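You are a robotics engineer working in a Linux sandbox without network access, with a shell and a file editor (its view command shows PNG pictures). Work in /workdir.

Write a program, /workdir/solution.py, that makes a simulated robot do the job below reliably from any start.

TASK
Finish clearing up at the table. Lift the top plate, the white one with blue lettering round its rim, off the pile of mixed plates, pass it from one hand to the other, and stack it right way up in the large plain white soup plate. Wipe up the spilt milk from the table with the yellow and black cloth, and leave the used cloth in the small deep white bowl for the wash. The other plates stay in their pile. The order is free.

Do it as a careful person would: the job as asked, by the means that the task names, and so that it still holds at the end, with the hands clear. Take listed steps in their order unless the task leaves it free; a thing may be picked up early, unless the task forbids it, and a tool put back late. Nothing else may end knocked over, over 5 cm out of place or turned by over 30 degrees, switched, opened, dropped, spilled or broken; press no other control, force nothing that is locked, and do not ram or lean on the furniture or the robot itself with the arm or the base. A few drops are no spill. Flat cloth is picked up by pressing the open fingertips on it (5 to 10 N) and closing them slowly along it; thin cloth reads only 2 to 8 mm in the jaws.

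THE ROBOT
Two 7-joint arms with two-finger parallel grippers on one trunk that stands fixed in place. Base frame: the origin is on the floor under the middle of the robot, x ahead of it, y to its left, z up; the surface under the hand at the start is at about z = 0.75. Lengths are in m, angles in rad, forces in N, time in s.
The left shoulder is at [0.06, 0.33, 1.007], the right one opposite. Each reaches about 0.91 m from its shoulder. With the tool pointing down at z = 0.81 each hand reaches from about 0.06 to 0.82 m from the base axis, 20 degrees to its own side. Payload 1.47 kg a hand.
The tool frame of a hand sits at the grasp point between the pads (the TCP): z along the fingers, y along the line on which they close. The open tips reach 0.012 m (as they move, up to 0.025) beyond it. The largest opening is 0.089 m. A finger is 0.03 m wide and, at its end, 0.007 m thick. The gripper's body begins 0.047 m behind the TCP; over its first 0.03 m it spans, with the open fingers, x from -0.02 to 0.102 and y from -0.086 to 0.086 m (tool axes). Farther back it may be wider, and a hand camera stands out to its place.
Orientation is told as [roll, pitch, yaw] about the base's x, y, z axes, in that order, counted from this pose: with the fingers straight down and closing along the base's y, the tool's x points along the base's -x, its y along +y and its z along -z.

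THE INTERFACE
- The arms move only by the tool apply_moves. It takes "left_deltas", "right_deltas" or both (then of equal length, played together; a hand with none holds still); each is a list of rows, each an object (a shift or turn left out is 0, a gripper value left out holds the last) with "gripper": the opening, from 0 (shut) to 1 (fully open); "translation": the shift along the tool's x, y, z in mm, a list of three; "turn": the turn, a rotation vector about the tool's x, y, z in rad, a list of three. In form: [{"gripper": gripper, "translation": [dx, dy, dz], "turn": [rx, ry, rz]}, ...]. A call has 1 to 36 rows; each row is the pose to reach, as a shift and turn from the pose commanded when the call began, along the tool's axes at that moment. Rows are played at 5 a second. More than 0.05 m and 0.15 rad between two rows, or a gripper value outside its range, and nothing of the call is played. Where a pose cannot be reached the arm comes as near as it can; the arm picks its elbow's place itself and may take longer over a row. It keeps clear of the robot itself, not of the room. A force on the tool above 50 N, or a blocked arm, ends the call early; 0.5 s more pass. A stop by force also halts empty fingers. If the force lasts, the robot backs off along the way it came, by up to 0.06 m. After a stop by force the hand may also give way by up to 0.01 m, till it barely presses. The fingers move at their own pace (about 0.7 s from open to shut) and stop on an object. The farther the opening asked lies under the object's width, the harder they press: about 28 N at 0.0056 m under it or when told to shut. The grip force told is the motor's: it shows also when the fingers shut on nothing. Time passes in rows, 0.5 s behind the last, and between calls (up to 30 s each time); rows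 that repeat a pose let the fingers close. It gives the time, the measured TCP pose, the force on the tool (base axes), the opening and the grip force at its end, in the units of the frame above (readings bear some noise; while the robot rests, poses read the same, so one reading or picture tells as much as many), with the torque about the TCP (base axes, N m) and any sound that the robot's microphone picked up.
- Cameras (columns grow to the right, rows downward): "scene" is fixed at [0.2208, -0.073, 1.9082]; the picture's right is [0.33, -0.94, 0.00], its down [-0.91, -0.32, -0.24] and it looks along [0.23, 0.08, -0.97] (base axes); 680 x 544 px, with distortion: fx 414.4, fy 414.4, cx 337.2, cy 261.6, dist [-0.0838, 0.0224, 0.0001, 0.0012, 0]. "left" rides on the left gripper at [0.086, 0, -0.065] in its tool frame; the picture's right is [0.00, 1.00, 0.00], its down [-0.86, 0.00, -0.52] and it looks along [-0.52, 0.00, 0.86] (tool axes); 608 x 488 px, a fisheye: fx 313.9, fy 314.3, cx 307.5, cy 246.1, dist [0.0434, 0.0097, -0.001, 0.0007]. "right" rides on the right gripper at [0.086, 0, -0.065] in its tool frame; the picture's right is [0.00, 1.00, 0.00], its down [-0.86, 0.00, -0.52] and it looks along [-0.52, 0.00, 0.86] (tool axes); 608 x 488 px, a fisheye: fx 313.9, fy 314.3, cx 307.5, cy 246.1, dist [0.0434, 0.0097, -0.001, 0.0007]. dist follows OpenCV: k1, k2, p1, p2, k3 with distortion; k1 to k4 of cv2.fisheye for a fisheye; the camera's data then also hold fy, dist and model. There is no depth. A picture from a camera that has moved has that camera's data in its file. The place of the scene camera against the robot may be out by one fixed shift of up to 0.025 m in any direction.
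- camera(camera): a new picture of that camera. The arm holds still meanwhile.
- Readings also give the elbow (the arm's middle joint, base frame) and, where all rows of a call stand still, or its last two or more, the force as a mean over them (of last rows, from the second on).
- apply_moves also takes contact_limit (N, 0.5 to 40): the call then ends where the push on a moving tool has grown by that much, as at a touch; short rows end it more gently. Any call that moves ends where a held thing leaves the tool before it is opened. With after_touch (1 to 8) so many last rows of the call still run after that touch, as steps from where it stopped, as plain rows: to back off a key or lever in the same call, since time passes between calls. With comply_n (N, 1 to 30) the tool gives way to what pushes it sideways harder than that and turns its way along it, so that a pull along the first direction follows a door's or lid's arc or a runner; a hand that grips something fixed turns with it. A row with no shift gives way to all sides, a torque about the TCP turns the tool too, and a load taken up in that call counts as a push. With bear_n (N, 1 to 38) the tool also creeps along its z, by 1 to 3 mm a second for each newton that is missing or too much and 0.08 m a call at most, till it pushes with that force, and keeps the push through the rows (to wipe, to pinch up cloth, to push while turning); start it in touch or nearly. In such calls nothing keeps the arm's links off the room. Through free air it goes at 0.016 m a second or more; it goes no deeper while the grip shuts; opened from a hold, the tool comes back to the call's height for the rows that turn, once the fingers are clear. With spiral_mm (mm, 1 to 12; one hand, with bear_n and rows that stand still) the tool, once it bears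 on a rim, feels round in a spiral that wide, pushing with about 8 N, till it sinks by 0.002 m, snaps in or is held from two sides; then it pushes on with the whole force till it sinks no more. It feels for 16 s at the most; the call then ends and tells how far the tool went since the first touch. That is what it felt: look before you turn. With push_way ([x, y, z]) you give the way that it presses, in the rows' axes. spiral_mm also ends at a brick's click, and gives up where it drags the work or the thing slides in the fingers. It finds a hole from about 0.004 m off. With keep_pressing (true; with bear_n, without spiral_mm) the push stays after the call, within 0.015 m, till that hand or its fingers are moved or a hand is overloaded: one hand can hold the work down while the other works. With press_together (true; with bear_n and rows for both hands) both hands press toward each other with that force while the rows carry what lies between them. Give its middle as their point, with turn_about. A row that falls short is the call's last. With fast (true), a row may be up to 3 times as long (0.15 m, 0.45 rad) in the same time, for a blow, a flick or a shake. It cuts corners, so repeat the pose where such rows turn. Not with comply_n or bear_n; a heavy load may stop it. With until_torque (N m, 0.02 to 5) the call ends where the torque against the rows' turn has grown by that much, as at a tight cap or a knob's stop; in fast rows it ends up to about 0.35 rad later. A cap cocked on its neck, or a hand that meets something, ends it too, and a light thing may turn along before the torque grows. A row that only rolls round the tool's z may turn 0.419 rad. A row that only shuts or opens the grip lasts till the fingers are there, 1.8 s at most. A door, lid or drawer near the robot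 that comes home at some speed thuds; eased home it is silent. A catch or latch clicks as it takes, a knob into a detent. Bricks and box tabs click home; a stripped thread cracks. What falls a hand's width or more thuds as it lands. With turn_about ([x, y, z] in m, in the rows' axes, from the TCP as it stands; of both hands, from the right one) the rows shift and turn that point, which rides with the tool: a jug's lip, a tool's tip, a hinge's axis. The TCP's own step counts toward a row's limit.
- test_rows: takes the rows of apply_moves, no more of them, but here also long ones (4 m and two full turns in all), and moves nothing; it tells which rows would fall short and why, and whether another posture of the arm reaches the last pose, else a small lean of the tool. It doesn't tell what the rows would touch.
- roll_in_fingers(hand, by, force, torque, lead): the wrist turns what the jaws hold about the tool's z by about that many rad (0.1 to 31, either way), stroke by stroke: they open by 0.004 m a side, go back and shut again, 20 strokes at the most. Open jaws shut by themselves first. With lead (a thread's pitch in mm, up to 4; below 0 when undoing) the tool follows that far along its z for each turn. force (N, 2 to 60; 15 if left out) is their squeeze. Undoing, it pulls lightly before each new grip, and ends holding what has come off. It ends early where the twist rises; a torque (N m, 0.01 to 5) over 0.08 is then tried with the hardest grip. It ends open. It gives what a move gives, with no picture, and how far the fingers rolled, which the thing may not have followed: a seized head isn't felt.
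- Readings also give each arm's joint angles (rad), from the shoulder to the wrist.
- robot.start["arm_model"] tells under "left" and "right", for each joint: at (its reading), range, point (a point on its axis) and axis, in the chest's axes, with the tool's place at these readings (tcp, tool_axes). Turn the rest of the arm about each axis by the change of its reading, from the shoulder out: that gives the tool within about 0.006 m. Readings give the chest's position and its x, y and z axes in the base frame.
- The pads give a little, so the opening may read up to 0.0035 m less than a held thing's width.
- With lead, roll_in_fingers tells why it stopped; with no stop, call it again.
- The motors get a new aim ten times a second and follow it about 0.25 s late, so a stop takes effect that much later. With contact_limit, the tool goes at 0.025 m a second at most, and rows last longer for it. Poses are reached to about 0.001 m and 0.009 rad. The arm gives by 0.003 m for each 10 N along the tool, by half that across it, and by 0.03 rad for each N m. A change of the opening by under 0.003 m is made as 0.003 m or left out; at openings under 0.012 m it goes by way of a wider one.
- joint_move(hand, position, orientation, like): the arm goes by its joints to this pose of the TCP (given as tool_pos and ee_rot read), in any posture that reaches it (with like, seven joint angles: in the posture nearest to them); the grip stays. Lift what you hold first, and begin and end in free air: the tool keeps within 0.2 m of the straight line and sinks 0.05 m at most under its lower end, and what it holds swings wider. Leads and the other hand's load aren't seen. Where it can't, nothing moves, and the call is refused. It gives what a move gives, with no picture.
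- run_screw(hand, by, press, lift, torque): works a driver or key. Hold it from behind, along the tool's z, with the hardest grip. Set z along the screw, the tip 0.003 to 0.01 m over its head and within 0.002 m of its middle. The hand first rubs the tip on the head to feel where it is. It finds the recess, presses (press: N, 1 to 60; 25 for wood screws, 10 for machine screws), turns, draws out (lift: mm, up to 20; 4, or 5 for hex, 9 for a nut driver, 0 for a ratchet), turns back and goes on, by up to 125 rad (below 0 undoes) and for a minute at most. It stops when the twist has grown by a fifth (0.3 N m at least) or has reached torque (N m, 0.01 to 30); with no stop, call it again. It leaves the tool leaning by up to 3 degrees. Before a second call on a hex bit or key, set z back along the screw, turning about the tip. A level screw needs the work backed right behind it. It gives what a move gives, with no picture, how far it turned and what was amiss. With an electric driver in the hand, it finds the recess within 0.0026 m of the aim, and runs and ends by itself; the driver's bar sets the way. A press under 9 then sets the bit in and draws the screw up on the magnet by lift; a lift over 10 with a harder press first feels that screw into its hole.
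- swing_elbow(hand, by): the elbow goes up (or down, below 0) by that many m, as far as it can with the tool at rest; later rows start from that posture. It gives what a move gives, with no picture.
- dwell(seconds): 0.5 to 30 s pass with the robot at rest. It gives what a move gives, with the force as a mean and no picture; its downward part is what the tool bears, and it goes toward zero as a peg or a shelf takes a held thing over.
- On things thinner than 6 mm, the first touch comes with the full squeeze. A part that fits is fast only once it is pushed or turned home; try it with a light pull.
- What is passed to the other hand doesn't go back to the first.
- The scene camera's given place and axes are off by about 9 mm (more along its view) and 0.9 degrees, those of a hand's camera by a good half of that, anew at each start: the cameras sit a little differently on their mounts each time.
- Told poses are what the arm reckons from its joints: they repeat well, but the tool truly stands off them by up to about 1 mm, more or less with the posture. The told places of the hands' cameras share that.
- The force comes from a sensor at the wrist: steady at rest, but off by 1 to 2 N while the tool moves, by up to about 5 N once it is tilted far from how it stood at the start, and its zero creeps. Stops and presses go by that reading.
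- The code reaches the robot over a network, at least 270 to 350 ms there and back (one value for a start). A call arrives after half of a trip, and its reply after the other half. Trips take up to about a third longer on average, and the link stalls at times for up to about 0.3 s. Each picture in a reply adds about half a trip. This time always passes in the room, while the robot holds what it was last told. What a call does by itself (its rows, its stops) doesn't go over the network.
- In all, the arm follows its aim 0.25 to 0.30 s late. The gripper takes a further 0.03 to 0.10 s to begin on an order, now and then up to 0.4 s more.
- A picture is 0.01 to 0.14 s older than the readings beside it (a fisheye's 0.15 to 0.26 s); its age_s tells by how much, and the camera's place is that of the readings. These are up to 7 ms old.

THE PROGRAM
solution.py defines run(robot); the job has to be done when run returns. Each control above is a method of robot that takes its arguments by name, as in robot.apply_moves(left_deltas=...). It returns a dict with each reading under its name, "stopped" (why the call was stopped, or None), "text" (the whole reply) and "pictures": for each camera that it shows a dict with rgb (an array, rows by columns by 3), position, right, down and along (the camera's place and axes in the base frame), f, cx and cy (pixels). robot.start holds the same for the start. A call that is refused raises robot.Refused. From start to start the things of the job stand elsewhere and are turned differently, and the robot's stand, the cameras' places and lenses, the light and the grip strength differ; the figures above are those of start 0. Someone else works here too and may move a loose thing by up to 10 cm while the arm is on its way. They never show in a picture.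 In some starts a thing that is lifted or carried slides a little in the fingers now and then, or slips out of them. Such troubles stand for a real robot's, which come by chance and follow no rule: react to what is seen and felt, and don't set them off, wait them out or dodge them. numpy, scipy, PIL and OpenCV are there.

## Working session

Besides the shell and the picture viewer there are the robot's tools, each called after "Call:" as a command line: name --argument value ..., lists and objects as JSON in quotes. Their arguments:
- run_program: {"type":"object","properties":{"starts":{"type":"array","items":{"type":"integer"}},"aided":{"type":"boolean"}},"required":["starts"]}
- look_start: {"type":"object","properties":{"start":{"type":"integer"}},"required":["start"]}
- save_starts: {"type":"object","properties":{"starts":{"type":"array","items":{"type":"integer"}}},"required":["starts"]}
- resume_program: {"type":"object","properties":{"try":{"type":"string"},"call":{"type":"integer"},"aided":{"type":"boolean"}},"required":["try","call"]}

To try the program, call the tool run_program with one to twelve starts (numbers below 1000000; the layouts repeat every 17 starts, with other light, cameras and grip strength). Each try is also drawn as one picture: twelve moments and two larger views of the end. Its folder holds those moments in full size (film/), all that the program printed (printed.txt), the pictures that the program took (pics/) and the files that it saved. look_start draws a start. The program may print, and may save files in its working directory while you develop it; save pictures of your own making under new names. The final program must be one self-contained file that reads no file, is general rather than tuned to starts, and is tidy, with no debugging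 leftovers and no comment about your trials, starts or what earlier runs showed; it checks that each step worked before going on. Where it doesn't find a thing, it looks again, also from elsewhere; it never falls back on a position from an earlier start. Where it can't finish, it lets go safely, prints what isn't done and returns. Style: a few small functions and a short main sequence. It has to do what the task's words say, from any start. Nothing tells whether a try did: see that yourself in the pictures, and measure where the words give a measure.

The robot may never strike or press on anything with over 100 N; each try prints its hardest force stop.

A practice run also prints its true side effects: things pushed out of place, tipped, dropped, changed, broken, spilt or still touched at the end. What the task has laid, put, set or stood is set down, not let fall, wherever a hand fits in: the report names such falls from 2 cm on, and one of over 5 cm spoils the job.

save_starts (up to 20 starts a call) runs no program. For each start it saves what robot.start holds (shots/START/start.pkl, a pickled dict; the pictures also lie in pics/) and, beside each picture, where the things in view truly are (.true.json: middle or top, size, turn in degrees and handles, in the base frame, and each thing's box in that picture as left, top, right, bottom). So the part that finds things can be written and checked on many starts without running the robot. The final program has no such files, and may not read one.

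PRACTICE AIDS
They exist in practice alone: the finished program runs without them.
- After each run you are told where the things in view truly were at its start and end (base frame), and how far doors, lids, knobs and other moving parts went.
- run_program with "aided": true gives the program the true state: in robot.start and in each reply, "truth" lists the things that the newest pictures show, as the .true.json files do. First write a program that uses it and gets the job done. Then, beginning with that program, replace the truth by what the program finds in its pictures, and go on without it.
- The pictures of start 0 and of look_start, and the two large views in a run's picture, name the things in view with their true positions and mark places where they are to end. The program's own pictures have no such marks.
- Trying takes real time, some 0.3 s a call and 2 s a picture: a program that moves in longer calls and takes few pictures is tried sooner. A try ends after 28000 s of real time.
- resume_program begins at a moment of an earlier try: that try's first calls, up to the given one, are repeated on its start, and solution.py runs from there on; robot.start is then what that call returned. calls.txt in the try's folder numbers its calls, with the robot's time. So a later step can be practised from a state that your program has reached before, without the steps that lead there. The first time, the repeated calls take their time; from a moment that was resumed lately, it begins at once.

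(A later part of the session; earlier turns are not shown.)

```bash
cd /workdir && ls -la . dev && cat dev/p1.py
```

```text
.:
total 36
drwxr-xr-x  7 agent agent 4096 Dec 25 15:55 .
drwxr-xr-x 22 root  root  4096 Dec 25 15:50 ..
drwxr-xr-x  2 agent agent 4096 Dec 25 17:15 dev
drwxr-xr-x  2 agent agent 4096 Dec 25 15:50 pics
drwxr-xr-x 28 agent agent 4096 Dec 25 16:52 runs
drwxr-xr-x 19 agent agent 4096 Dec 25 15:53 shots
-rw-r--r--  1 agent agent 8097 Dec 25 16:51 solution.py
drwxr-xr-x  3 agent agent 4096 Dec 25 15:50 start0

dev:
total 18916
drwxr-xr-x 2 agent agent    4096 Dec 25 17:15 .
drwxr-xr-x 7 agent agent    4096 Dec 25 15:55 ..
-rw-r--r-- 1 agent agent 4291914 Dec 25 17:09 a.png
-rw-r--r-- 1 agent agent 3927508 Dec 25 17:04 b.png
-rw-r--r-- 1 agent agent 1453214 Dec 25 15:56 c.png
-rw-r--r-- 1 agent agent    1121 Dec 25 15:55 e1.py
-rw-r--r-- 1 agent agent    1565 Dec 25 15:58 e2.py
-rw-r--r-- 1 agent agent    1919 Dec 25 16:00 e3.py
-rw-r--r-- 1 agent agent    2024 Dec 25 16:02 e4.py
-rw-r--r-- 1 agent agent    5046 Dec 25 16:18 e5.py
-rw-r--r-- 1 agent agent    2530 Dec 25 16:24 e6.py
-rw-r--r-- 1 agent agent    2417 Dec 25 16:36 e7.py
-rw-r--r-- 1 agent agent    2435 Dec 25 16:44 e8.py
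-rw-r--r-- 1 agent agent    2918 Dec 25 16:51 e9.py
-rw-r--r-- 1 agent agent     812 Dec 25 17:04 grid.py
-rw-r--r-- 1 agent agent    1869 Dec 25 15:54 kin.py
-rw-r--r-- 1 agent agent    5179 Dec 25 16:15 lib.py
-rw-r--r-- 1 agent agent 3463276 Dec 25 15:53 m0.png
-rw-r--r-- 1 agent agent 3428017 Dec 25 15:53 m1.png
-rw-r--r-- 1 agent agent 2673352 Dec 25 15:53 m2.png
-rw-r--r-- 1 agent agent   13083 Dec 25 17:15 p1.py
-rw-r--r-- 1 agent agent     880 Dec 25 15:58 sheet.py
-rw-r--r-- 1 agent agent     617 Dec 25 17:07 t1.py
-rw-r--r-- 1 agent agent    1113 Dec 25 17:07 t2.py
-rw-r--r-- 1 agent agent     841 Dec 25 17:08 t3.py
-rw-r--r-- 1 agent agent    1684 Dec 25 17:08 t4.py
-rw-r--r-- 1 agent agent     856 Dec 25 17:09 t5.py
-rw-r--r-- 1 agent agent    1905 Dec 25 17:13 t6.py
-rw-r--r-- 1 agent agent    1910 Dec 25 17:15 t7.py
-rw-r--r-- 1 agent agent    6105 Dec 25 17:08 vis.py
-rw-r--r-- 1 agent agent     902 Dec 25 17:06 z.py
"""Clears the table: wipes up the milk, leaves the cloth in the bowl, and stacks the lettered plate in the soup plate."""
import cv2
import numpy as np
from scipy.spatial.transform import Rotation

UP = np.array([0.0, 0.0, 1.0])
DOWN = np.diag([-1.0, 1.0, -1.0])            # tool axes at zero roll, pitch and yaw
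CAMERA = np.array([0.086, 0.0, -0.065])      # hand camera, in the tool frame
OPEN = 0.0887                                # largest opening
TIP = 0.0247                                 # nearly shut fingertips, beyond the TCP
TABLE = 0.75
AREA = np.array([0.6, -0.02, TABLE]), 0.62   # middle and half width of the part of the table that is searched

PLATE_RADIUS, PLATE_HEIGHT = 0.1003, 0.035   # the radius of the white face, inside the gold edge
SOUP_RADIUS, SOUP_HEIGHT = 0.116, 0.037
BOWL_RADIUS, BOWL_HEIGHT = 0.075, 0.067
FLANGE = 0.32                                # slope of the lettered plate's flange
GRIP_RADIUS = 0.079                          # fingertips to the plate's middle in a deep grip
PASS_POINT = np.array([0.64, 0.12, 0.92])
PASS_HEADING = 0.92


class Failed(Exception):
    """A step could not be done."""


# ---------------------------------------------------------------- geometry

def turn(vector):
    return Rotation.from_rotvec(vector).as_matrix()


def along(heading):
    return np.array([np.cos(heading), np.sin(heading), 0.0])


def at_height(point, z):
    return np.array([point[0], point[1], z])


def apart(a, b):
    return np.hypot(a[0] - b[0], a[1] - b[1])


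def pointing_down(heading, pitch=0.0):
    """Tool axes with the fingers down and the camera looking along the heading."""
    return Rotation.from_euler('yz', [pitch, heading]).as_matrix() @ DOWN


def ring(radius, tilt=(0, 0), count=24):
    angles = np.arange(count) * 2 * np.pi / count
    return radius * np.c_[np.cos(angles), np.sin(angles), np.zeros(count)] @ turn([*tilt, 0]).T


def lattice(middle, reach, step):
    """Points round the middle, out to reach, for each of the three axes."""
    axes = [m + np.arange(-int(r / s), int(r / s) + 1) * s for m, r, s in zip(middle, reach, step)]
    return np.stack(np.meshgrid(*axes, indexing='ij'), -1)


# ---------------------------------------------------------------- pictures

def take_picture(robot, camera):
    pic = dict(robot.camera(camera=camera)['pictures'][camera])
    pic['axes'] = np.array([pic['right'], pic['down'], pic['along']]).T
    pic['rgb'] = cv2.GaussianBlur(pic['rgb'].astype(np.float32), (0, 0), 0.8)
    return pic


def corrected(pic, fix):
    """The picture with its camera shifted and turned, in the camera's own axes."""
    return {**pic, 'position': pic['position'] + pic['axes'] @ fix[:3], 'axes': pic['axes'] @ turn(fix[3:])}


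def project(pic, points):
    v, k = (points - pic['position']) @ pic['axes'], pic['dist']
    if pic['model'] == 'fisheye':
        r = np.hypot(v[..., 0], v[..., 1]) + 1e-12
        angle = np.arctan2(r, v[..., 2])
        scale = angle * np.polyval([*k[3::-1], 1], angle ** 2) / r
        x, y, unseen = v[..., 0] * scale, v[..., 1] * scale, angle > 1.05
    else:
        a, b = (v[..., i] / np.maximum(v[..., 2], 1e-6) for i in (0, 1))
        q = np.minimum(a * a + b * b, 3.0)
        scale = np.polyval([k[4], k[1], k[0], 1], q)
        x = a * scale + 2 * k[2] * a * b + k[3] * (q + 2 * a * a)
        y = b * scale + 2 * k[3] * a * b + k[2] * (q + 2 * b * b)
        unseen = q > 2.0
    pixels = np.stack([pic['f'] * x + pic['cx'], pic['fy'] * y + pic['cy']], -1)
    pixels[unseen] = -100.0
    return pixels


def sample(image, pixels):
    """The image's values at these pixels, NaN outside of it."""
    count = pixels.size // 2
    block = np.resize(pixels.astype(np.float32), (count // 1000 + 1, 1000, 2))
    values = cv2.remap(image, block, None, cv2.INTER_LINEAR, borderValue=(np.nan,) * 3)
    return values.reshape(-1, *image.shape[2:])[:count].reshape(pixels.shape[:-1] + image.shape[2:])


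def colours(pic, points):
    """Red, green and blue at these points of the room."""
    return np.moveaxis(sample(pic['rgb'], project(pic, points)), -1, 0)


def fit_outline(image, outline, guess, spread, reaches, contrast):
    """Fits an outline to where the image falls off. outline(x) gives its pixels and pixels just outside.

    Returns x and the share of the outline that lies on an edge."""
    x = np.array(guess, float)
    for reach in reaches:
        edge, outside = outline(x)
        normal = (outside - edge) / (np.linalg.norm(outside - edge, axis=1, keepdims=True) + 1e-9)
        offsets = np.arange(-reach - 1.5, reach + 1.6, 0.25)
        profile = sample(image, edge[:, None] + offsets[:, None] * normal[:, None])
        drop, offsets = np.nan_to_num(profile[:, :-12] - profile[:, 12:]), offsets[6:-6]
        best = np.argmax(drop * (1 - 0.4 * (offsets / reach) ** 2), axis=1)
        clear = drop[np.arange(len(edge)), best] > contrast
        slope = np.array([((outline(x + e)[0] - edge) * normal).sum(1) for e in 1e-4 * np.eye(len(x))]).T * 1e4
        miss = offsets[best]
        for scale in (reach, reach / 2, reach / 4, reach / 4):
            weighted = slope.T * clear / (1 + (miss / max(scale, 0.7)) ** 2)
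            step = np.linalg.solve(weighted @ slope + np.diag(spread ** -2),
                                   weighted @ offsets[best] + (guess - x) / spread ** 2)
            miss = offsets[best] - slope @ step
        x += step
    return x, np.mean(clear & (np.abs(miss) < 1.5))


def finger_outline():
    """Points on the outline of the open fingers as their camera sees it, and the way out (tool frame, m)."""
    lines = (([16.5, 50.8, -3.2], [16.5, 50.8, 9.3], [0, 1, 0], 8),
             ([16.5, 50.8, 9.3], [16.5, 44.35, 9.3], [0, 0, 1], 6),
             ([16.5, 44.35, 10.6], [-13.5, 44.35, 10.6], [0, 0, 1], 12),
             ([-13.5, 44.35, 9.3], [-13.5, 44.35, -21.2], [-1, 0, 0], 12))
    one = np.array([(point, out) for a, b, out, n in lines for point in np.linspace(a, b, n + 4)[2:-2]])
    both = np.concatenate([one, one * [1, -1, 1]]) / 1000
    return both[:, 0], both[:, 1]


def camera_fix(pic, tcp, axes):
    """How far a hand camera sits off its told place, judged by where it shows the open fingers."""
    red, blue = pic['rgb'][..., 0], pic['rgb'][..., 2]
    dark = -np.log(red + np.maximum(red - blue, 0) + 10)
    edge, out = (points @ axes.T for points in finger_outline())
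    edge += tcp
    shifts = lattice(np.zeros(3), (0.018, 0.018, 0.036), (0.001, 0.001, 0.002)).reshape(-1, 1, 3)
    inner, outer = (sample(dark, project(pic, (edge + k * out)[::3] - shifts @ pic['axes'].T)) for k in (-1.6, 1.6))
    shift = shifts[np.argmax(np.clip(np.nan_to_num(inner - outer), -0.4, 0.4).sum(1)), 0]
    return fit_outline(dark, lambda fix: project(corrected(pic, fix), np.array([edge, edge + out])),
                       np.r_[shift, 0, 0, 0], np.array([0.01, 0.01, 0.01, 0.001, 0.001, 0.003]), (6, 3, 2), 0.15)


# ---------------------------------------------------------------- finding things

def rim_scores(pic, middles, radius, tilt):
    """For each middle, how much of the circle round it has white inside and something darker outside."""
    red, green, blue = colours(pic, middles[:, None] + ring(radius - 0.008, tilt))
    outside = colours(pic, middles[:, None] + ring(radius + 0.007, tilt))[2]
    white = blue > 0.55 * (np.maximum(red, green) + 15)
    return np.nan_to_num(np.clip(np.log((blue + 10) / (outside + 10)) / 0.4, -0.3, 1) * white).mean(1)


def fit_rim(pic, rim, radius, spread):
    """Refines a rim: the place of its middle and its tilt about x and y."""
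    reach = max(0.008 * pic['f'] / np.linalg.norm(rim[:3] - pic['position']), 3)
    return fit_outline(np.log(pic['rgb'][..., 2] + 10),
                       lambda x: project(pic, x[:3] + np.array([ring(r, x[3:], 120) for r in (radius, radius + 0.001)])),
                       rim, np.array(spread), (reach, max(reach / 2, 3), 3, 2), 0.08)


def rims(pic, radius, middles, spread, tilt=(0, 0)):
    """The clearest rims of white dishes with their middle among these, each with its clearness."""
    middles = middles.reshape(-1, 3)
    scores = rim_scores(pic, middles, radius, tilt)
    found = []
    while scores.max() > 0.45 and len(found) < 4:
        best = middles[np.argmax(scores)]
        found.append(fit_rim(pic, np.r_[best, tilt], radius, spread))
        scores[np.linalg.norm(middles - best, axis=1) < 0.03] = 0
    return sorted(found, key=lambda item: -item[1])


def lettering(pic, rim):
    """The share of the way round the flange that bears dark blue marks."""
    band = rim[:3] + np.array([ring(r, rim[3:], 180) for r in np.linspace(0.078, 0.096, 10)])
    red, green, blue = np.log(np.nan_to_num(colours(pic, band)) + 10)
    ground = np.argmax(red, axis=0), np.arange(180)
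    darker, bluer = red[ground] - red, blue - red - (blue - red)[ground]
    return np.mean(((darker > 0.1) & (darker < 1.3) & (bluer > 0.06) & (bluer > 0.25 * darker)).any(0))


def lettered(pic, found):
    return next((rim for rim, clear in found if clear > 0.65 and lettering(pic, rim) > 0.12), None)


def find_plate(pic, near, reach):
    """The rim of the lettered plate, on the pile or on the table."""
    middles = lattice(at_height(near, TABLE + 0.08), (reach, reach, 0.046), (0.008, 0.008, 0.015))
    return lettered(pic, rims(pic, PLATE_RADIUS, middles, (0.02, 0.02, 0.02, 0.03, 0.03)))


def find_held_plate(pic, hand):
    """The rim of the plate in this hand, where it may have slid or sagged."""
    found = []
    for sag in (0.0, 0.12, 0.24, 0.36):
        tilt = sag * hand.sign * hand.axes[:, 0]
        middle = hand.tip() + turn(tilt) @ (0.084 * hand.ahead() + 0.006 * UP)
        middles = lattice(middle, (0.03, 0.03, 0.013), (0.006, 0.006, 0.006))
        found += rims(pic, PLATE_RADIUS, middles, (0.02, 0.02, 0.02, 0.1, 0.1), tilt[:2])[:2]
    return lettered(pic, sorted(found, key=lambda item: -item[1]))


def find_dish(pic, near, reach, radius, height, least):
    """The middle of the rim of a plain white dish that stands on the table."""
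    middles = lattice(at_height(near, TABLE + height), (reach, reach, 0), (0.006, 0.006, 1))
    found = rims(pic, radius, middles, (0.02, 0.02, 0.0005, 0.001, 0.001))
    return next((rim[:3] for rim, clear in found if clear > least and lettering(pic, rim) < 0.12), None)


def find_soup_plate(pic, near, reach, least=0.7):
    return find_dish(pic, near, reach, SOUP_RADIUS, SOUP_HEIGHT, least)


def find_bowl(pic, near, reach, least=0.7):
    return find_dish(pic, near, reach, BOWL_RADIUS, BOWL_HEIGHT, least)


def plan_view(pic, near, reach, z):
    """A level plane in 2 mm cells: their places, then their colours, NaN where the fingers may hide them."""
    points = lattice(at_height(near, z), (reach, reach, 0), (0.002, 0.002, 1))[:, :, 0]
    hidden = project(pic, points)[..., 1] > pic.get('finger_row', np.inf)
    return points, np.where(hidden, np.nan, colours(pic, points))


def morph(mask, operation, size):
    disc = cv2.getStructuringElement(cv2.MORPH_ELLIPSE, (size, size))
    return cv2.morphologyEx(mask.astype(np.uint8), operation, disc) > 0


def patches(mask, least):
    """The connected parts of a mask that have this many cells at least, the largest first."""
    labels = cv2.connectedComponents(mask.astype(np.uint8))[1]
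    sizes = np.bincount(labels.ravel())
    return [labels == k for k in np.argsort(-sizes) if k and sizes[k] >= least]


def cloth_cells(pic, near, reach, z=TABLE + 0.025):
    """Where the cloth covers a level plane: its yellow side and the black that adjoins it."""
    points, (red, green, blue) = plan_view(pic, near, reach, z)
    yellow = morph((green > 0.76 * red) & (green < 1.1 * red) & (blue < 0.4 * green) & (green > 45), cv2.MORPH_OPEN, 3)
    black = (blue > 0.65 * red) & (blue > 0.65 * green) & (green < 100)
    for patch in patches(morph(yellow, cv2.MORPH_CLOSE, 11), 120)[:1]:
        close = np.linalg.norm(points - points[patch].mean(0), axis=-1) < 0.13
        whole = morph(morph(patch | (black & close), cv2.MORPH_CLOSE, 7), cv2.MORPH_OPEN, 5)
        return points[max(patches(whole, 1), key=lambda part: (part & patch).sum())]
    return None


def find_cloth(pic, near, reach):
    cells = cloth_cells(pic, near, reach)
    return None if cells is None else cells.mean(0)


def milk_cells(pic, near, reach, least):
    """The largest whitish patch that lies flat on the brown table."""
    points, (red, green, blue) = plan_view(pic, near, reach, TABLE)
    brown = (red > 1.15 * green) & (red > 1.5 * blue)
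    white = (blue > 0.72 * np.maximum(red, green)) & (blue > 0.6 * np.median(np.r_[red[brown], 100]))
    for patch in patches(morph(white, cv2.MORPH_OPEN, 3), least):
        border = morph(patch, cv2.MORPH_DILATE, 13) & ~morph(patch, cv2.MORPH_DILATE, 7)
        if patch.sum() < 3800 and brown[border].mean() > 0.7:
            return points[patch]
    return None


def find_milk(pic, near, reach):
    cells = milk_cells(pic, near, reach, 400)
    return None if cells is None else cells.mean(0)
```

```bash
cd /workdir && cat dev/lib.py && echo ------- && cat dev/e9.py && echo ------- && cat dev/e5.py && echo ------ && cat dev/e4.py
```

```text
import numpy as np, cv2, pickle
from scipy.spatial.transform import Rotation as Rot
np.set_printoptions(precision=4, suppress=True, linewidth=200)
DOWN = np.diag([-1.0, 1.0, -1.0])
UP = np.array([0, 0, 1.0])

def side_R(heading, dip, cam_left):
    z = np.array([np.cos(heading) * np.cos(dip), np.sin(heading) * np.cos(dip), -np.sin(dip)])
    x = np.array([-np.sin(heading), np.cos(heading), 0]) * (1 if cam_left else -1)
    return np.c_[x, np.cross(z, x), z]

def down_R(yaw=0.0, pitch=0.0):
    return Rot.from_euler('yz', [pitch, yaw]).as_matrix() @ DOWN

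def rpy(R):
    return [float(v) for v in Rot.from_matrix(R @ DOWN).as_euler('xyz')]

class Rig:
    def __init__(self, robot):
        self.robot = robot
        self.last = robot.start
        self.n = 0
    def call(self, name, **kw):
        r = getattr(self.robot, name)(**kw)
        if 'left_tool_pos' in r or 'right_tool_pos' in r:
            self.last = {**self.last, **r}
        return r
    def pose(self, side):
        return (np.array(self.last[side + '_tool_pos']),
                Rot.from_euler('xyz', self.last[side + '_ee_rot']).as_matrix() @ DOWN)
    def rows(self, side, poses, grip=None):
        p0, R0 = self.pose(side)
        out = []
        for p, R in poses:
            row = {'translation': [float(v) for v in R0.T @ (p - p0) * 1000],
                   'turn': [float(v) for v in Rot.from_matrix(R0.T @ R).as_rotvec()]}
            if grip is not None:
                row['gripper'] = float(grip)
            out.append(row)
        return out
    def line(self, side, p, R=None, step=0.03, turn=0.12):
        p0, R0 = self.pose(side)
        R = R0 if R is None else R
        p = np.array(p, float)
        w = Rot.from_matrix(R0.T @ R).as_rotvec()
        n = int(max(1, np.ceil(np.linalg.norm(p - p0) / step), np.ceil(np.linalg.norm(w) / turn)))
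        return [(p0 + (p - p0) * k / n, R0 @ Rot.from_rotvec(w * k / n).as_matrix()) for k in range(1, n + 1)]
    def move(self, side, p, R=None, grip=None, step=0.03, turn=0.12, **kw):
        poses = self.line(side, p, R, step, turn)
        while poses:
            r = self.call('apply_moves', **{side + '_deltas': self.rows(side, poses[:36], grip)}, **kw)
            poses = poses[36:]
            if r['stopped']:
                break
        self.show(side, r)
        return r
    def grip(self, side, g):
        r = self.call('apply_moves', **{side + '_deltas': [{'gripper': float(g)}] * 2})
        self.show(side, r)
        return r
    def jump(self, side, p, R, like=None):
        kw = {} if like is None else {'like': [float(v) for v in like]}
        r = self.call('joint_move', hand=side, position=[float(v) for v in p], orientation=rpy(R), **kw)
        self.show(side, r)
        return r
    def show(self, side, r):
        L = self.last
        print(f"t={L['time_s']} {side} p={L[side+'_tool_pos']} rot={L[side+'_ee_rot']} F={L[side+'_force']} T={L[side+'_torque']} w={L[side+'_grip_width']} gf={L[side+'_gripper_force']} q={L[side+'_joint angles']} stop={r['stopped']} pics={list(r.get('pictures') or [])}")
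    def shot(self, cam, name=None):
        r = self.call('camera', camera=cam)
        pic = r['pictures'][cam]
        self.n += 1
        pickle.dump({'pic': pic, 'last': {k: v for k, v in self.last.items() if k != 'pictures'}, 'truth': r.get('truth')}, open(f"{name or 's'}_{self.n:02d}_{cam}.pkl", 'wb'))
        return pic

def tip_len(w):
    return np.sqrt(0.055 ** 2 - (w / 2 - 0.0089) ** 2) - 0.030

def truth(r, name):
    T = r['truth']
    return next((t for t in T if t['name'] == name), None)

def tt(g, names=('lettered plate', 'flowered plate')):
    for n in names:
        t = truth(g.last, n)
        if t: print('    ', {k: v for k, v in t.items() if k not in ('size', 'corners')})

def project(pic, pts):
    pts = np.asarray(pts, float)
    v = (pts - pic['position']) @ np.array([pic['right'], pic['down'], pic['along']]).T
    k = pic['dist']
    if pic['model'] == 'fisheye':
        r = np.hypot(v[..., 0], v[..., 1]) + 1e-12
        t = np.arctan2(r, v[..., 2])
        s = t * (1 + k[0] * t ** 2 + k[1] * t ** 4 + k[2] * t ** 6 + k[3] * t ** 8) / r
        x, y = v[..., 0] * s, v[..., 1] * s
        bad = t > 1.3
    else:
        z = np.maximum(v[..., 2], 1e-6)
        a, b = v[..., 0] / z, v[..., 1] / z
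        q = a * a + b * b
        s = 1 + k[0] * q + k[1] * q ** 2 + k[4] * q ** 3
        x = a * s + 2 * k[2] * a * b + k[3] * (q + 2 * a * a)
        y = b * s + k[2] * (q + 2 * b * b) + 2 * k[3] * a * b
        bad = q > 2.0
    uv = np.stack([pic['f'] * x + pic['cx'], pic['fy'] * y + pic['cy']], -1)
    uv[bad] = -1000
    return uv

def warp(pic, z, x0=0.15, x1=1.1, y0=-0.7, y1=0.7, res=0.002):
    xs, ys = np.arange(x1, x0, -res), np.arange(y1, y0, -res)
    X, Y = np.meshgrid(xs, ys, indexing='ij')
    uv = project(pic, np.stack([X, Y, np.full_like(X, z)], -1)).astype(np.float32)
    return cv2.remap(pic['rgb'], uv[..., 0], uv[..., 1], cv2.INTER_LINEAR), X, Y

def unit(a):
    return np.array([np.cos(a), np.sin(a), 0.0])

def rim_truth(g, side=None):
    t = truth(g.last, 'lettered plate')
    return np.array(t['centre']) + UP * 0.0175
-------

def state(g, c, d, side='left'):
    a = truth(g.last, 'lettered plate')
    f = truth(g.last, 'flowered plate')
    p, R = g.pose(side)
    w = g.last[side + '_grip_width']
    tip = p + R[:, 2] * tip_len(w) - R[:, 1] * w / 2
    fs = f"f{(np.array(f['centre']) - c) @ d * 1000:.0f}/{f['tilt']}" if f else ''
    return f"[r{np.linalg.norm(tip[:2] - a['centre'][:2]) * 1000:.0f} s{(np.array(a['centre']) - c) @ d * 1000:.0f} t{a['tilt']} {fs}]"

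def attempt(g, off, zh, P=0.028):
    f = truth(g.last, 'flowered plate') or truth(g.last, 'lettered plate')
    c = np.array(f['centre'])
    c[2] = 0.8385
    h = np.arctan2(c[1] - 0.33, c[0] - 0.06) + off
    R = side_R(h, 0.32, True)
    d = unit(h)
    w = 0.020
    def at(r, z, R=R):
        return c - d * r + UP * z - R[:, 2] * tip_len(w) + R[:, 1] * w / 2
    def path(pts, step):
        poses = []
        for a, b in zip(pts, pts[1:]):
            n = int(np.ceil(np.hypot(b[0] - a[0], b[1] - a[1]) / step))
            poses += [(at(a[0] + (b[0] - a[0]) * k / n, a[1] + (b[1] - a[1]) * k / n), R) for k in range(1, n + 1)]
        g.call('apply_moves', left_deltas=g.rows('left', poses))
    out = []
    S = lambda tag: out.append(tag + state(g, c, d))
    g.move('left', at(0.128, 0.0), R, grip=w / 0.0887)
    g.move('left', at(0.106, zh), R, step=0.01)
    g.move('left', at(0.086, zh), R, step=0.001, contact_limit=3)
    r0 = -(g.pose('left')[0] - at(0, 0)) @ d
    S(f'{r0*1000:.1f}')
    path([(r0, zh), (r0, zh + 0.011), (r0 - 0.005, zh + 0.027)], 0.003)
    S('up')
    g.move('left', at(r0 - P, zh + 0.022), R, step=0.0015)
    S('push')
    g.grip('left', 0)
    g.move('left', at(r0 - P, 0.06), R, step=0.008)
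    S('lift')
    if g.last['left_grip_width'] > 0.002:
        p, _ = g.pose('left')
        a = rim_truth(g)
        g.move('left', p + np.r_[(c - a)[:2], 0], R, step=0.005)
        p, _ = g.pose('left')
        g.move('left', p - UP * 0.052, R, step=0.006)
        g.move('left', p - UP * 0.044, R, step=0.002, grip=w / 0.0887)
        g.move('left', at(0.098, 0.012), R, step=0.004)
        g.move('left', at(0.099, -0.009), R, step=0.004)
        g.move('left', at(0.128, -0.007), R, step=0.006)
        g.move('left', at(0.125, 0.008), R)
        g.move('left', at(0.1035, 0.004), R, step=0.003)
    g.move('left', at(0.128, g.pose('left')[0][2] - at(0, 0)[2]), R)
    print(off, zh, ' '.join(out))

def run(robot):
    g = Rig(robot)
    g.show = lambda *a: None
    g.move('right', [0.42, -0.42, 1.12], down_R())
    c = rim_truth(g)
    h = np.arctan2(c[1] - 0.33, c[0] - 0.06) - 0.4
    g.jump('left', c - unit(h) * 0.19 + UP * 0.2, side_R(h, 0.7, True), [-0.5, 0.3, 0.1, 2.0, 2.3, 0.7, -1.2])
    g.move('left', c - unit(h) * 0.16 + UP * 0.08, side_R(h, 0.32, True))
    g.call('camera', camera='left')
    for off in (-0.4, -0.2, -0.6):
        for zh in (-0.009, -0.006, -0.012, -0.004):
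            attempt(g, off, zh)
-------

def brief(g, tag, side):
    a = truth(g.last, 'lettered plate')
    p, R = g.pose(side)
    L = g.last
    tip = p + R[:, 2] * tip_len(L[side + '_grip_width'])
    if a is None:
        print(tag, 'no plate'); return
    print(f"{L['time_s']:5.1f} {tag}: plate {a['centre']} tilt {a['tilt']} {a['foot_top_z']} tip r {np.linalg.norm(tip[:2]-a['centre'][:2]):.4f} dz {a['centre'][2]+.0175-tip[2]:.4f} w {L[side+'_grip_width']} gf {L[side+'_gripper_force']} FL {L['left_force']} FR {L['right_force']} q {np.round(L[side+'_joint angles'],1)} stop {L['stopped']} {L.get('sound','')}")

def run(robot):
    g = Rig(robot)
    g.show = lambda *a: None
    g.move('left', [0.42, 0.42, 1.12], down_R())
    g.move('right', [0.42, -0.42, 1.12], down_R())
    g.jump('right', [0.35, -0.6, 1.1], down_R(np.pi), [-0.7, 0, 0, 1.7, 0, 1.4, -0.7])
    g.shot('scene', 'survey')
    g.jump('left', [0.45, 0.33, 1.17], down_R(-1.5, -0.35), [0, 0, 0, 1.7, 0.3, 1.4, 1.4])
    g.shot('left', 'watch')
    g.move('right', [0.45, -0.25, 1.05], down_R(np.pi, 0.3))
    g.shot('right', 'survey')
    k = np.array(truth(robot.start, 'microfibre cloth')['centre'])
    g.move('right', [k[0], k[1], 0.97], down_R(np.pi, 0.3))
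    g.shot('right', 'cloth')
    g.move('right', [k[0], k[1], 0.87], down_R(np.pi))
    g.shot('right', 'cloth')
    g.shot('left', 'watch')
    g.move('right', [0.5, -0.2, 1.1], down_R(np.pi))
    g.move('left', [0.5, 0.45, 1.12])
    H = np.array([0.64, 0.12, 0.90]); hR = 0.92
    g.jump('right', H - unit(hR) * 0.16 + UP * 0.15, side_R(hR, 0.6, False), [0.5, 0.3, 0.1, 2.0, 2.3, 0.7, -1.2])
    brief(g, 'wait', 'right')
    c = rim_truth(g)
    h = np.arctan2(c[1] - 0.33, c[0] - 0.06) - 0.4
    dip = 0.32
    R = side_R(h, dip, True)
    d = unit(h)
    w = 0.020
    def at(r, z):
        return c - d * r + UP * z - R[:, 2] * tip_len(w) + R[:, 1] * w / 2
    g.jump('left', at(0.17, 0.2), side_R(h, 0.7, True), [-0.5, 0.3, 0.1, 2.0, 2.3, 0.7, -1.2])
    g.shot('left', 'pile')
    g.move('left', at(0.14, 0.09), R, grip=w / 0.0887)
    g.shot('left', 'pile')
    g.move('left', at(0.115, 0.03), R)
    g.shot('left', 'pile'); brief(g, 'near', 'left')
    c = rim_truth(g)
    g.move('left', at(0.112, -0.009), R)
    g.move('left', at(0.094, -0.009), R, step=0.0012, contact_limit=3)
    brief(g, 'touch', 'left')
    r0 = -(g.pose('left')[0] - at(0, 0)) @ d + 0.0007
    g.move('left', at(r0, 0.018), R, step=0.003)
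    brief(g, 'up', 'left')
    g.move('left', at(0.072, 0.014), R, step=0.002)
    brief(g, 'in', 'left')
    g.grip('left', 0)
    brief(g, 'shut', 'left')
    g.move('left', g.pose('left')[0] + UP * 0.035, R, step=0.005)
    g.shot('left', 'held'); brief(g, 'lift', 'left')
    RL = side_R(-0.92, dip, True)
    g.move('left', H - unit(-0.92) * 0.105, RL, step=0.015)
    brief(g, 'carry', 'left')
    g.shot('right', 'pass'); g.shot('left', 'held')
    RR = side_R(hR, dip, False)
    g.move('right', H - unit(hR) * 0.16 + UP * 0.09, RR, grip=0.034 / 0.0887)
    g.shot('right', 'pass'); brief(g, 'near', 'right')
    c = rim_truth(g)
    goal = c - unit(hR) * 0.080 - UP * 0.0085 - RR[:, 2] * 0.0247
    g.move('right', goal - RR[:, 2] * 0.05, RR)
    g.move('right', goal, RR, step=0.005, contact_limit=4)
    g.shot('right', 'in'); brief(g, 'in', 'right')
    g.call('apply_moves', right_deltas=[{'gripper': 0.0}] * 5, comply_n=2)
    brief(g, 'shut', 'right'); brief(g, 'shut', 'left')
    g.grip('left', 0.4)
    brief(g, 'open', 'right')
    p, R = g.pose('left')
    g.move('left', p - R[:, 2] * 0.07, R, step=0.01)
    brief(g, 'out', 'right')
    g.move('left', H - unit(-0.92) * 0.2 + UP * 0.2, side_R(-0.92, 0.7, True))
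    g.shot('left', 'pass'); g.shot('right', 'held'); brief(g, 'seen', 'right')
    S = np.array(truth(g.last, 'large soup plate')['centre'])
    h2 = np.arctan2(S[1] + 0.33, S[0] - 0.06) + 0.9
    R2 = side_R(h2, dip, False)
    p, R = g.pose('right')
    loc = R.T @ (rim_truth(g) - p)
    g.move('right', np.r_[S[:2], 0.87] - R2 @ loc, R2, step=0.015)
    hw = np.arctan2(S[1] - 0.33, S[0] - 0.06) - 0.3
    g.move('left', np.r_[S[:2], 1.1] - unit(hw) * 0.28, side_R(hw, 0.8, True))
    g.shot('left', 'soup'); g.shot('right', 'soup'); g.shot('scene', 'soup'); brief(g, 'over', 'right')
    S = np.array(truth(g.last, 'large soup plate')['centre'])
    p, R = g.pose('right')
    loc = R.T @ (rim_truth(g) - p)
    g.move('right', np.r_[S[:2], 0.815] - R2 @ loc, R2, step=0.01)
    brief(g, 'low', 'right')
    g.move('right', np.r_[S[:2], 0.785] - R2 @ loc, R2, step=0.0012, contact_limit=3)
    g.shot('right', 'down'); brief(g, 'down', 'right')
    p, R = g.pose('right')
    g.move('right', p + UP * 0.005, R, grip=0.014 / 0.0887, step=0.002)
    g.shot('right', 'down'); brief(g, 'open', 'right')
    p, R = g.pose('right')
    for k in range(1, 5):
        g.move('right', p - R[:, 2] * 0.012 * k, R, step=0.003)
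        brief(g, 'out', 'right')
    g.move('right', p - R[:, 2] * 0.1 + UP * 0.1, R)
    g.shot('left', 'done'); g.shot('right', 'done'); brief(g, 'end', 'right')
------

def cl(g):
    t = truth(g.last, 'microfibre cloth')
    print('    ', t and {k: v for k, v in t.items() if k not in ('name', 'box')})

def run(robot):
    g = Rig(robot)
    c = np.array(truth(robot.start, 'microfibre cloth')['centre'])
    b = np.array(truth(robot.start, 'cereal bowl')['centre'])
    m = np.array([c[0] - 0.19, c[1] + 0.165, 0.75])
    R = down_R(np.pi)
    g.jump('right', [0.5, c[1], 1.0], R, [0.4, 0.1, 0, 1.7, 0, 1.4, 0.4])
    g.shot('right')
    g.jump('left', [0.42, 0.42, 0.92], down_R(-1.4, -0.6))
    g.move('right', [c[0], c[1], 0.9], R)
    g.shot('right')
    g.move('right', [c[0], c[1], 0.82], R)
    g.move('right', [c[0], c[1], 0.762], R, step=0.004, contact_limit=4)
    g.shot('right'); cl(g)
    r = g.call('apply_moves', right_deltas=[{'gripper': float(v)} for v in np.r_[1, 1, 1, np.linspace(1, 0, 12), 0, 0]], bear_n=6)
    g.show('right', r); cl(g)
    g.shot('right')
    g.move('right', [c[0], c[1], 0.97], R, step=0.015)
    g.shot('right'); g.shot('left'); cl(g)
    g.move('right', [m[0], m[1], 0.97], R, step=0.02)
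    g.shot('left'); cl(g)
    g.move('right', [m[0], m[1], 0.83], R, step=0.01)
    g.move('right', [m[0], m[1], 0.77], R, step=0.004, contact_limit=4)
    g.shot('left'); g.shot('right'); cl(g)
    p, _ = g.pose('right')
    poses = [(p + 0.045 * min(1, k / 10) * np.array([np.cos(k * 0.4), np.sin(k * 0.4), 0]), R) for k in range(1, 33)]
    r = g.call('apply_moves', right_deltas=g.rows('right', poses), bear_n=6)
    g.show('right', r); cl(g); print(r['text'])
    g.shot('left'); g.shot('right')
    p, _ = g.pose('right')
    g.move('right', [p[0], p[1], 1.0], R, step=0.015)
    g.shot('left'); cl(g)
    g.move('right', [b[0], b[1], 1.0], R, step=0.02)
    g.shot('left'); g.shot('scene'); g.shot('right'); cl(g)
    g.move('right', [b[0], b[1], 0.82], R, step=0.008)
    g.shot('left'); g.shot('right'); cl(g)
    g.grip('right', 0.6)
    g.move('right', [b[0], b[1], 1.0], R, step=0.015)
    g.shot('left'); g.shot('scene'); g.shot('right'); cl(g)
```

```bash
cd /workdir && cat dev/t6.py && echo ------- && cat dev/t7.py && cat dev/grid.py dev/sheet.py && ls runs
```

```text
import sys; sys.path.insert(0,'dev')
import pickle, glob, time, json
from p1 import *
np.set_printoptions(precision=0, suppress=True, linewidth=200)
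class FakeRobot:
    def __init__(s,pic): s.pic=pic
    def camera(s,camera): return {'pictures':{camera:s.pic}}
def load(f):
    d=pickle.load(open(f,'rb')); side=f[:-4].split('_')[-1]; L=d['last']
    pic=take_picture(FakeRobot(d['pic']),side)
    if side=='scene': return d,pic,None,None
    return d,pic,np.array(L[side+'_tool_pos']),Rotation.from_euler('xyz',L[side+'_ee_rot']).as_matrix()@DOWN
def fixes(run):
    out={'scene':np.zeros(6)}
    for side,t in (('left','pile_07_left'),('right','cloth_05_right')):
        d,pic,p,R=load(f'{run}/{t}.pkl'); out[side]=camera_fix(pic,p,R)[0]
    return out
def truths(s):
    T={}
    for f in glob.glob(f'shots/{s}/pics/*.true.json'):
        j=json.load(open(f)); j=j if isinstance(j,list) else next(v for v in j.values() if isinstance(v,list))
        for t in j: T[t['name']]=np.array(t.get('centre',t.get('middle')))
    k=T['microfibre cloth']
    return [T['lettered plate']+UP*.0178,T['large soup plate']+UP*.0185,T['cereal bowl']+UP*.033,k,k+[-.19,.165,-.018]]
F=[find_plate,find_soup_plate,find_bowl,find_cloth,find_milk]
def row(pic,T):
    o=[]
    for f,t in zip(F,T):
        x=f(pic,*AREA); o.append('%-16s'%('-' if x is None else str((x[:3]-t)*1000)))
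    return ' '.join(o)
if __name__=='__main__':
  for run in sorted(glob.glob('runs/00[67]*')):
    fx=fixes(run); T=truths(int(run.split('start')[1]))
    for t in ('survey_01_scene','watch_02_left','survey_03_right','cloth_04_right','pile_07_left'):
        d,pic,p,R=load(f'{run}/{t}.pkl'); pic=corrected(pic,fx[t.split('_')[-1]])
        if p is not None and t!='watch_02_left': pic['finger_row']=project(pic,(p+R@[.0165,0,.012])[None])[0,1]
        t0=time.time(); print('%-8s %-16s'%(run[9:],t),row(pic,T),round(time.time()-t0,1))
-------
import sys; sys.path.insert(0,'dev')
from t6 import *
np.set_printoptions(precision=2)
class H:
    def __init__(s,L,side):
        s.sign=1 if side=='left' else -1; s.tcp=np.array(L[side+'_tool_pos']); s.axes=Rotation.from_euler('xyz',L[side+'_ee_rot']).as_matrix()@DOWN
    def tip(s): return s.tcp+TIP*s.axes[:,2]
    def ahead(s): return along(np.arctan2(s.axes[1,2],s.axes[0,2]))
def tr(d,name): return next((t for t in d['truth'] if t['name']==name),None)
for run in sorted(glob.glob('runs/00[67]*')):
    fx=fixes(run); T=truths(int(run.split('start')[1]))
    for t in ('survey_01_scene','watch_02_left','pile_07_left','soup_17_left','done_22_left'):
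        d,pic,p,R=load(f'{run}/{t}.pkl'); pic=corrected(pic,fx[t.split('_')[-1]])
        o=''
        for nm,r,h,tt in (('S',SOUP_RADIUS,SOUP_HEIGHT,T[1]),('B',BOWL_RADIUS,BOWL_HEIGHT,T[2])):
            m=lattice(at_height(AREA[0],TABLE+h),(.62,.62,0),(.006,.006,1))
            o+=' | '+nm+' '+' '.join('%s%.2f/%.2f'%('*' if apart(x,tt)<.045 else '',q,lettering(pic,x)) for x,q in rims(pic,r,m,(0.02, 0.02, 0.0005, 0.001, 0.001)))
        m=lattice(at_height(AREA[0],TABLE+.08),(.62,.62,.046),(.008,.008,.015)); tt=tr(d,'lettered plate'); tt=tt['centre'] if tt else T[0]
        o+=' | P '+' '.join('%s%.2f/%.2f'%('*' if apart(x,tt)<.045 else '',q,lettering(pic,x)) for x,q in rims(pic,PLATE_RADIUS,m,(0.02, 0.02, 0.02, 0.03, 0.03)))
        print(run[9:],t[:8],o)
    for t,side in (('pass_11_right','left'),('pass_13_right','left'),('pass_15_left','right'),('soup_17_left','right')):
        d,pic,p,R=load(f'{run}/{t}.pkl'); pic=corrected(pic,fx[t.split('_')[-1]])
        x=find_held_plate(pic,H(d['last'],side)); a=tr(d,'lettered plate')
        print('    ',t[:7],None if x is None else (np.round((x[:3]-a['centre']-turn([*x[3:],0])@UP*.0178)*1000),round(np.degrees(np.hypot(*x[3:]))),a['tilt'],round(lettering(pic,x),2)),end='')
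    print()
import sys, glob, pickle, cv2, numpy as np
def grid(ims, n=3, out='/workdir/dev/a.png', scale=1.0):
    h=max(i.shape[0] for i in ims); w=max(i.shape[1] for i in ims)
    ims=[cv2.copyMakeBorder(i if i.ndim==3 else np.dstack([i]*3),0,h-i.shape[0],0,w-i.shape[1],0) for i in ims]
    while len(ims)%n: ims.append(np.zeros_like(ims[0]))
    G=np.vstack([np.hstack(ims[i:i+n]) for i in range(0,len(ims),n)])
    if scale!=1: G=cv2.resize(G,None,fx=scale,fy=scale,interpolation=cv2.INTER_AREA)
    cv2.imwrite(out,G[...,::-1])
if __name__=='__main__':
    ims=[]
    for f in sorted(sum([glob.glob(p) for p in sys.argv[1:]],[])):
        im=pickle.load(open(f,'rb'))['pic']['rgb'].copy()
        cv2.putText(im,f.split('/')[-2][4:]+' '+f.split('/')[-1][:-4],(30,30),0,.6,(255,255,0),2); ims.append(im)
    grid(ims)
import sys, glob, cv2, numpy as np, os
run, cam = sys.argv[1], sys.argv[2]
rot = {'cw':cv2.ROTATE_90_CLOCKWISE,'ccw':cv2.ROTATE_90_COUNTERCLOCKWISE}.get(sys.argv[3] if len(sys.argv)>3 else '')
d = glob.glob(f'/workdir/runs/{run}*')[0]
fs = sorted(glob.glob(f'{d}/pics/*_{cam}.png'))
if len(sys.argv)>4: fs = fs[slice(*[int(v) if v else None for v in sys.argv[4].split(':')])]
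ims=[]
for f in fs:
    im=cv2.imread(f)
    if rot is not None: im=cv2.rotate(im,rot)
    cv2.putText(im,os.path.basename(f)[:-4],(30,40),0,.7,(0,0,255),2); ims.append(im)
n=4 if rot is not None else 3
h=max(i.shape[0] for i in ims); w=max(i.shape[1] for i in ims)
ims=[cv2.copyMakeBorder(i,0,h-i.shape[0],0,w-i.shape[1],0) for i in ims]
while len(ims)%n: ims.append(np.zeros_like(ims[0]))
cv2.imwrite('/workdir/dev/a.png',np.vstack([np.hstack(ims[i:i+n]) for i in range(0,len(ims),n)]))
print(len(fs))
002_start0
003_start0
004_start0
004_start1
004_start3
004_start4
005_start0
006_start0
007_start1
007_start11
007_start13
007_start14
007_start2
007_start5
007_start7
007_start9
008_start11
008_start2
008_start5
009_start13
009_start5
010_start13
010_start2
010_start5
011_start1
011_start5
```

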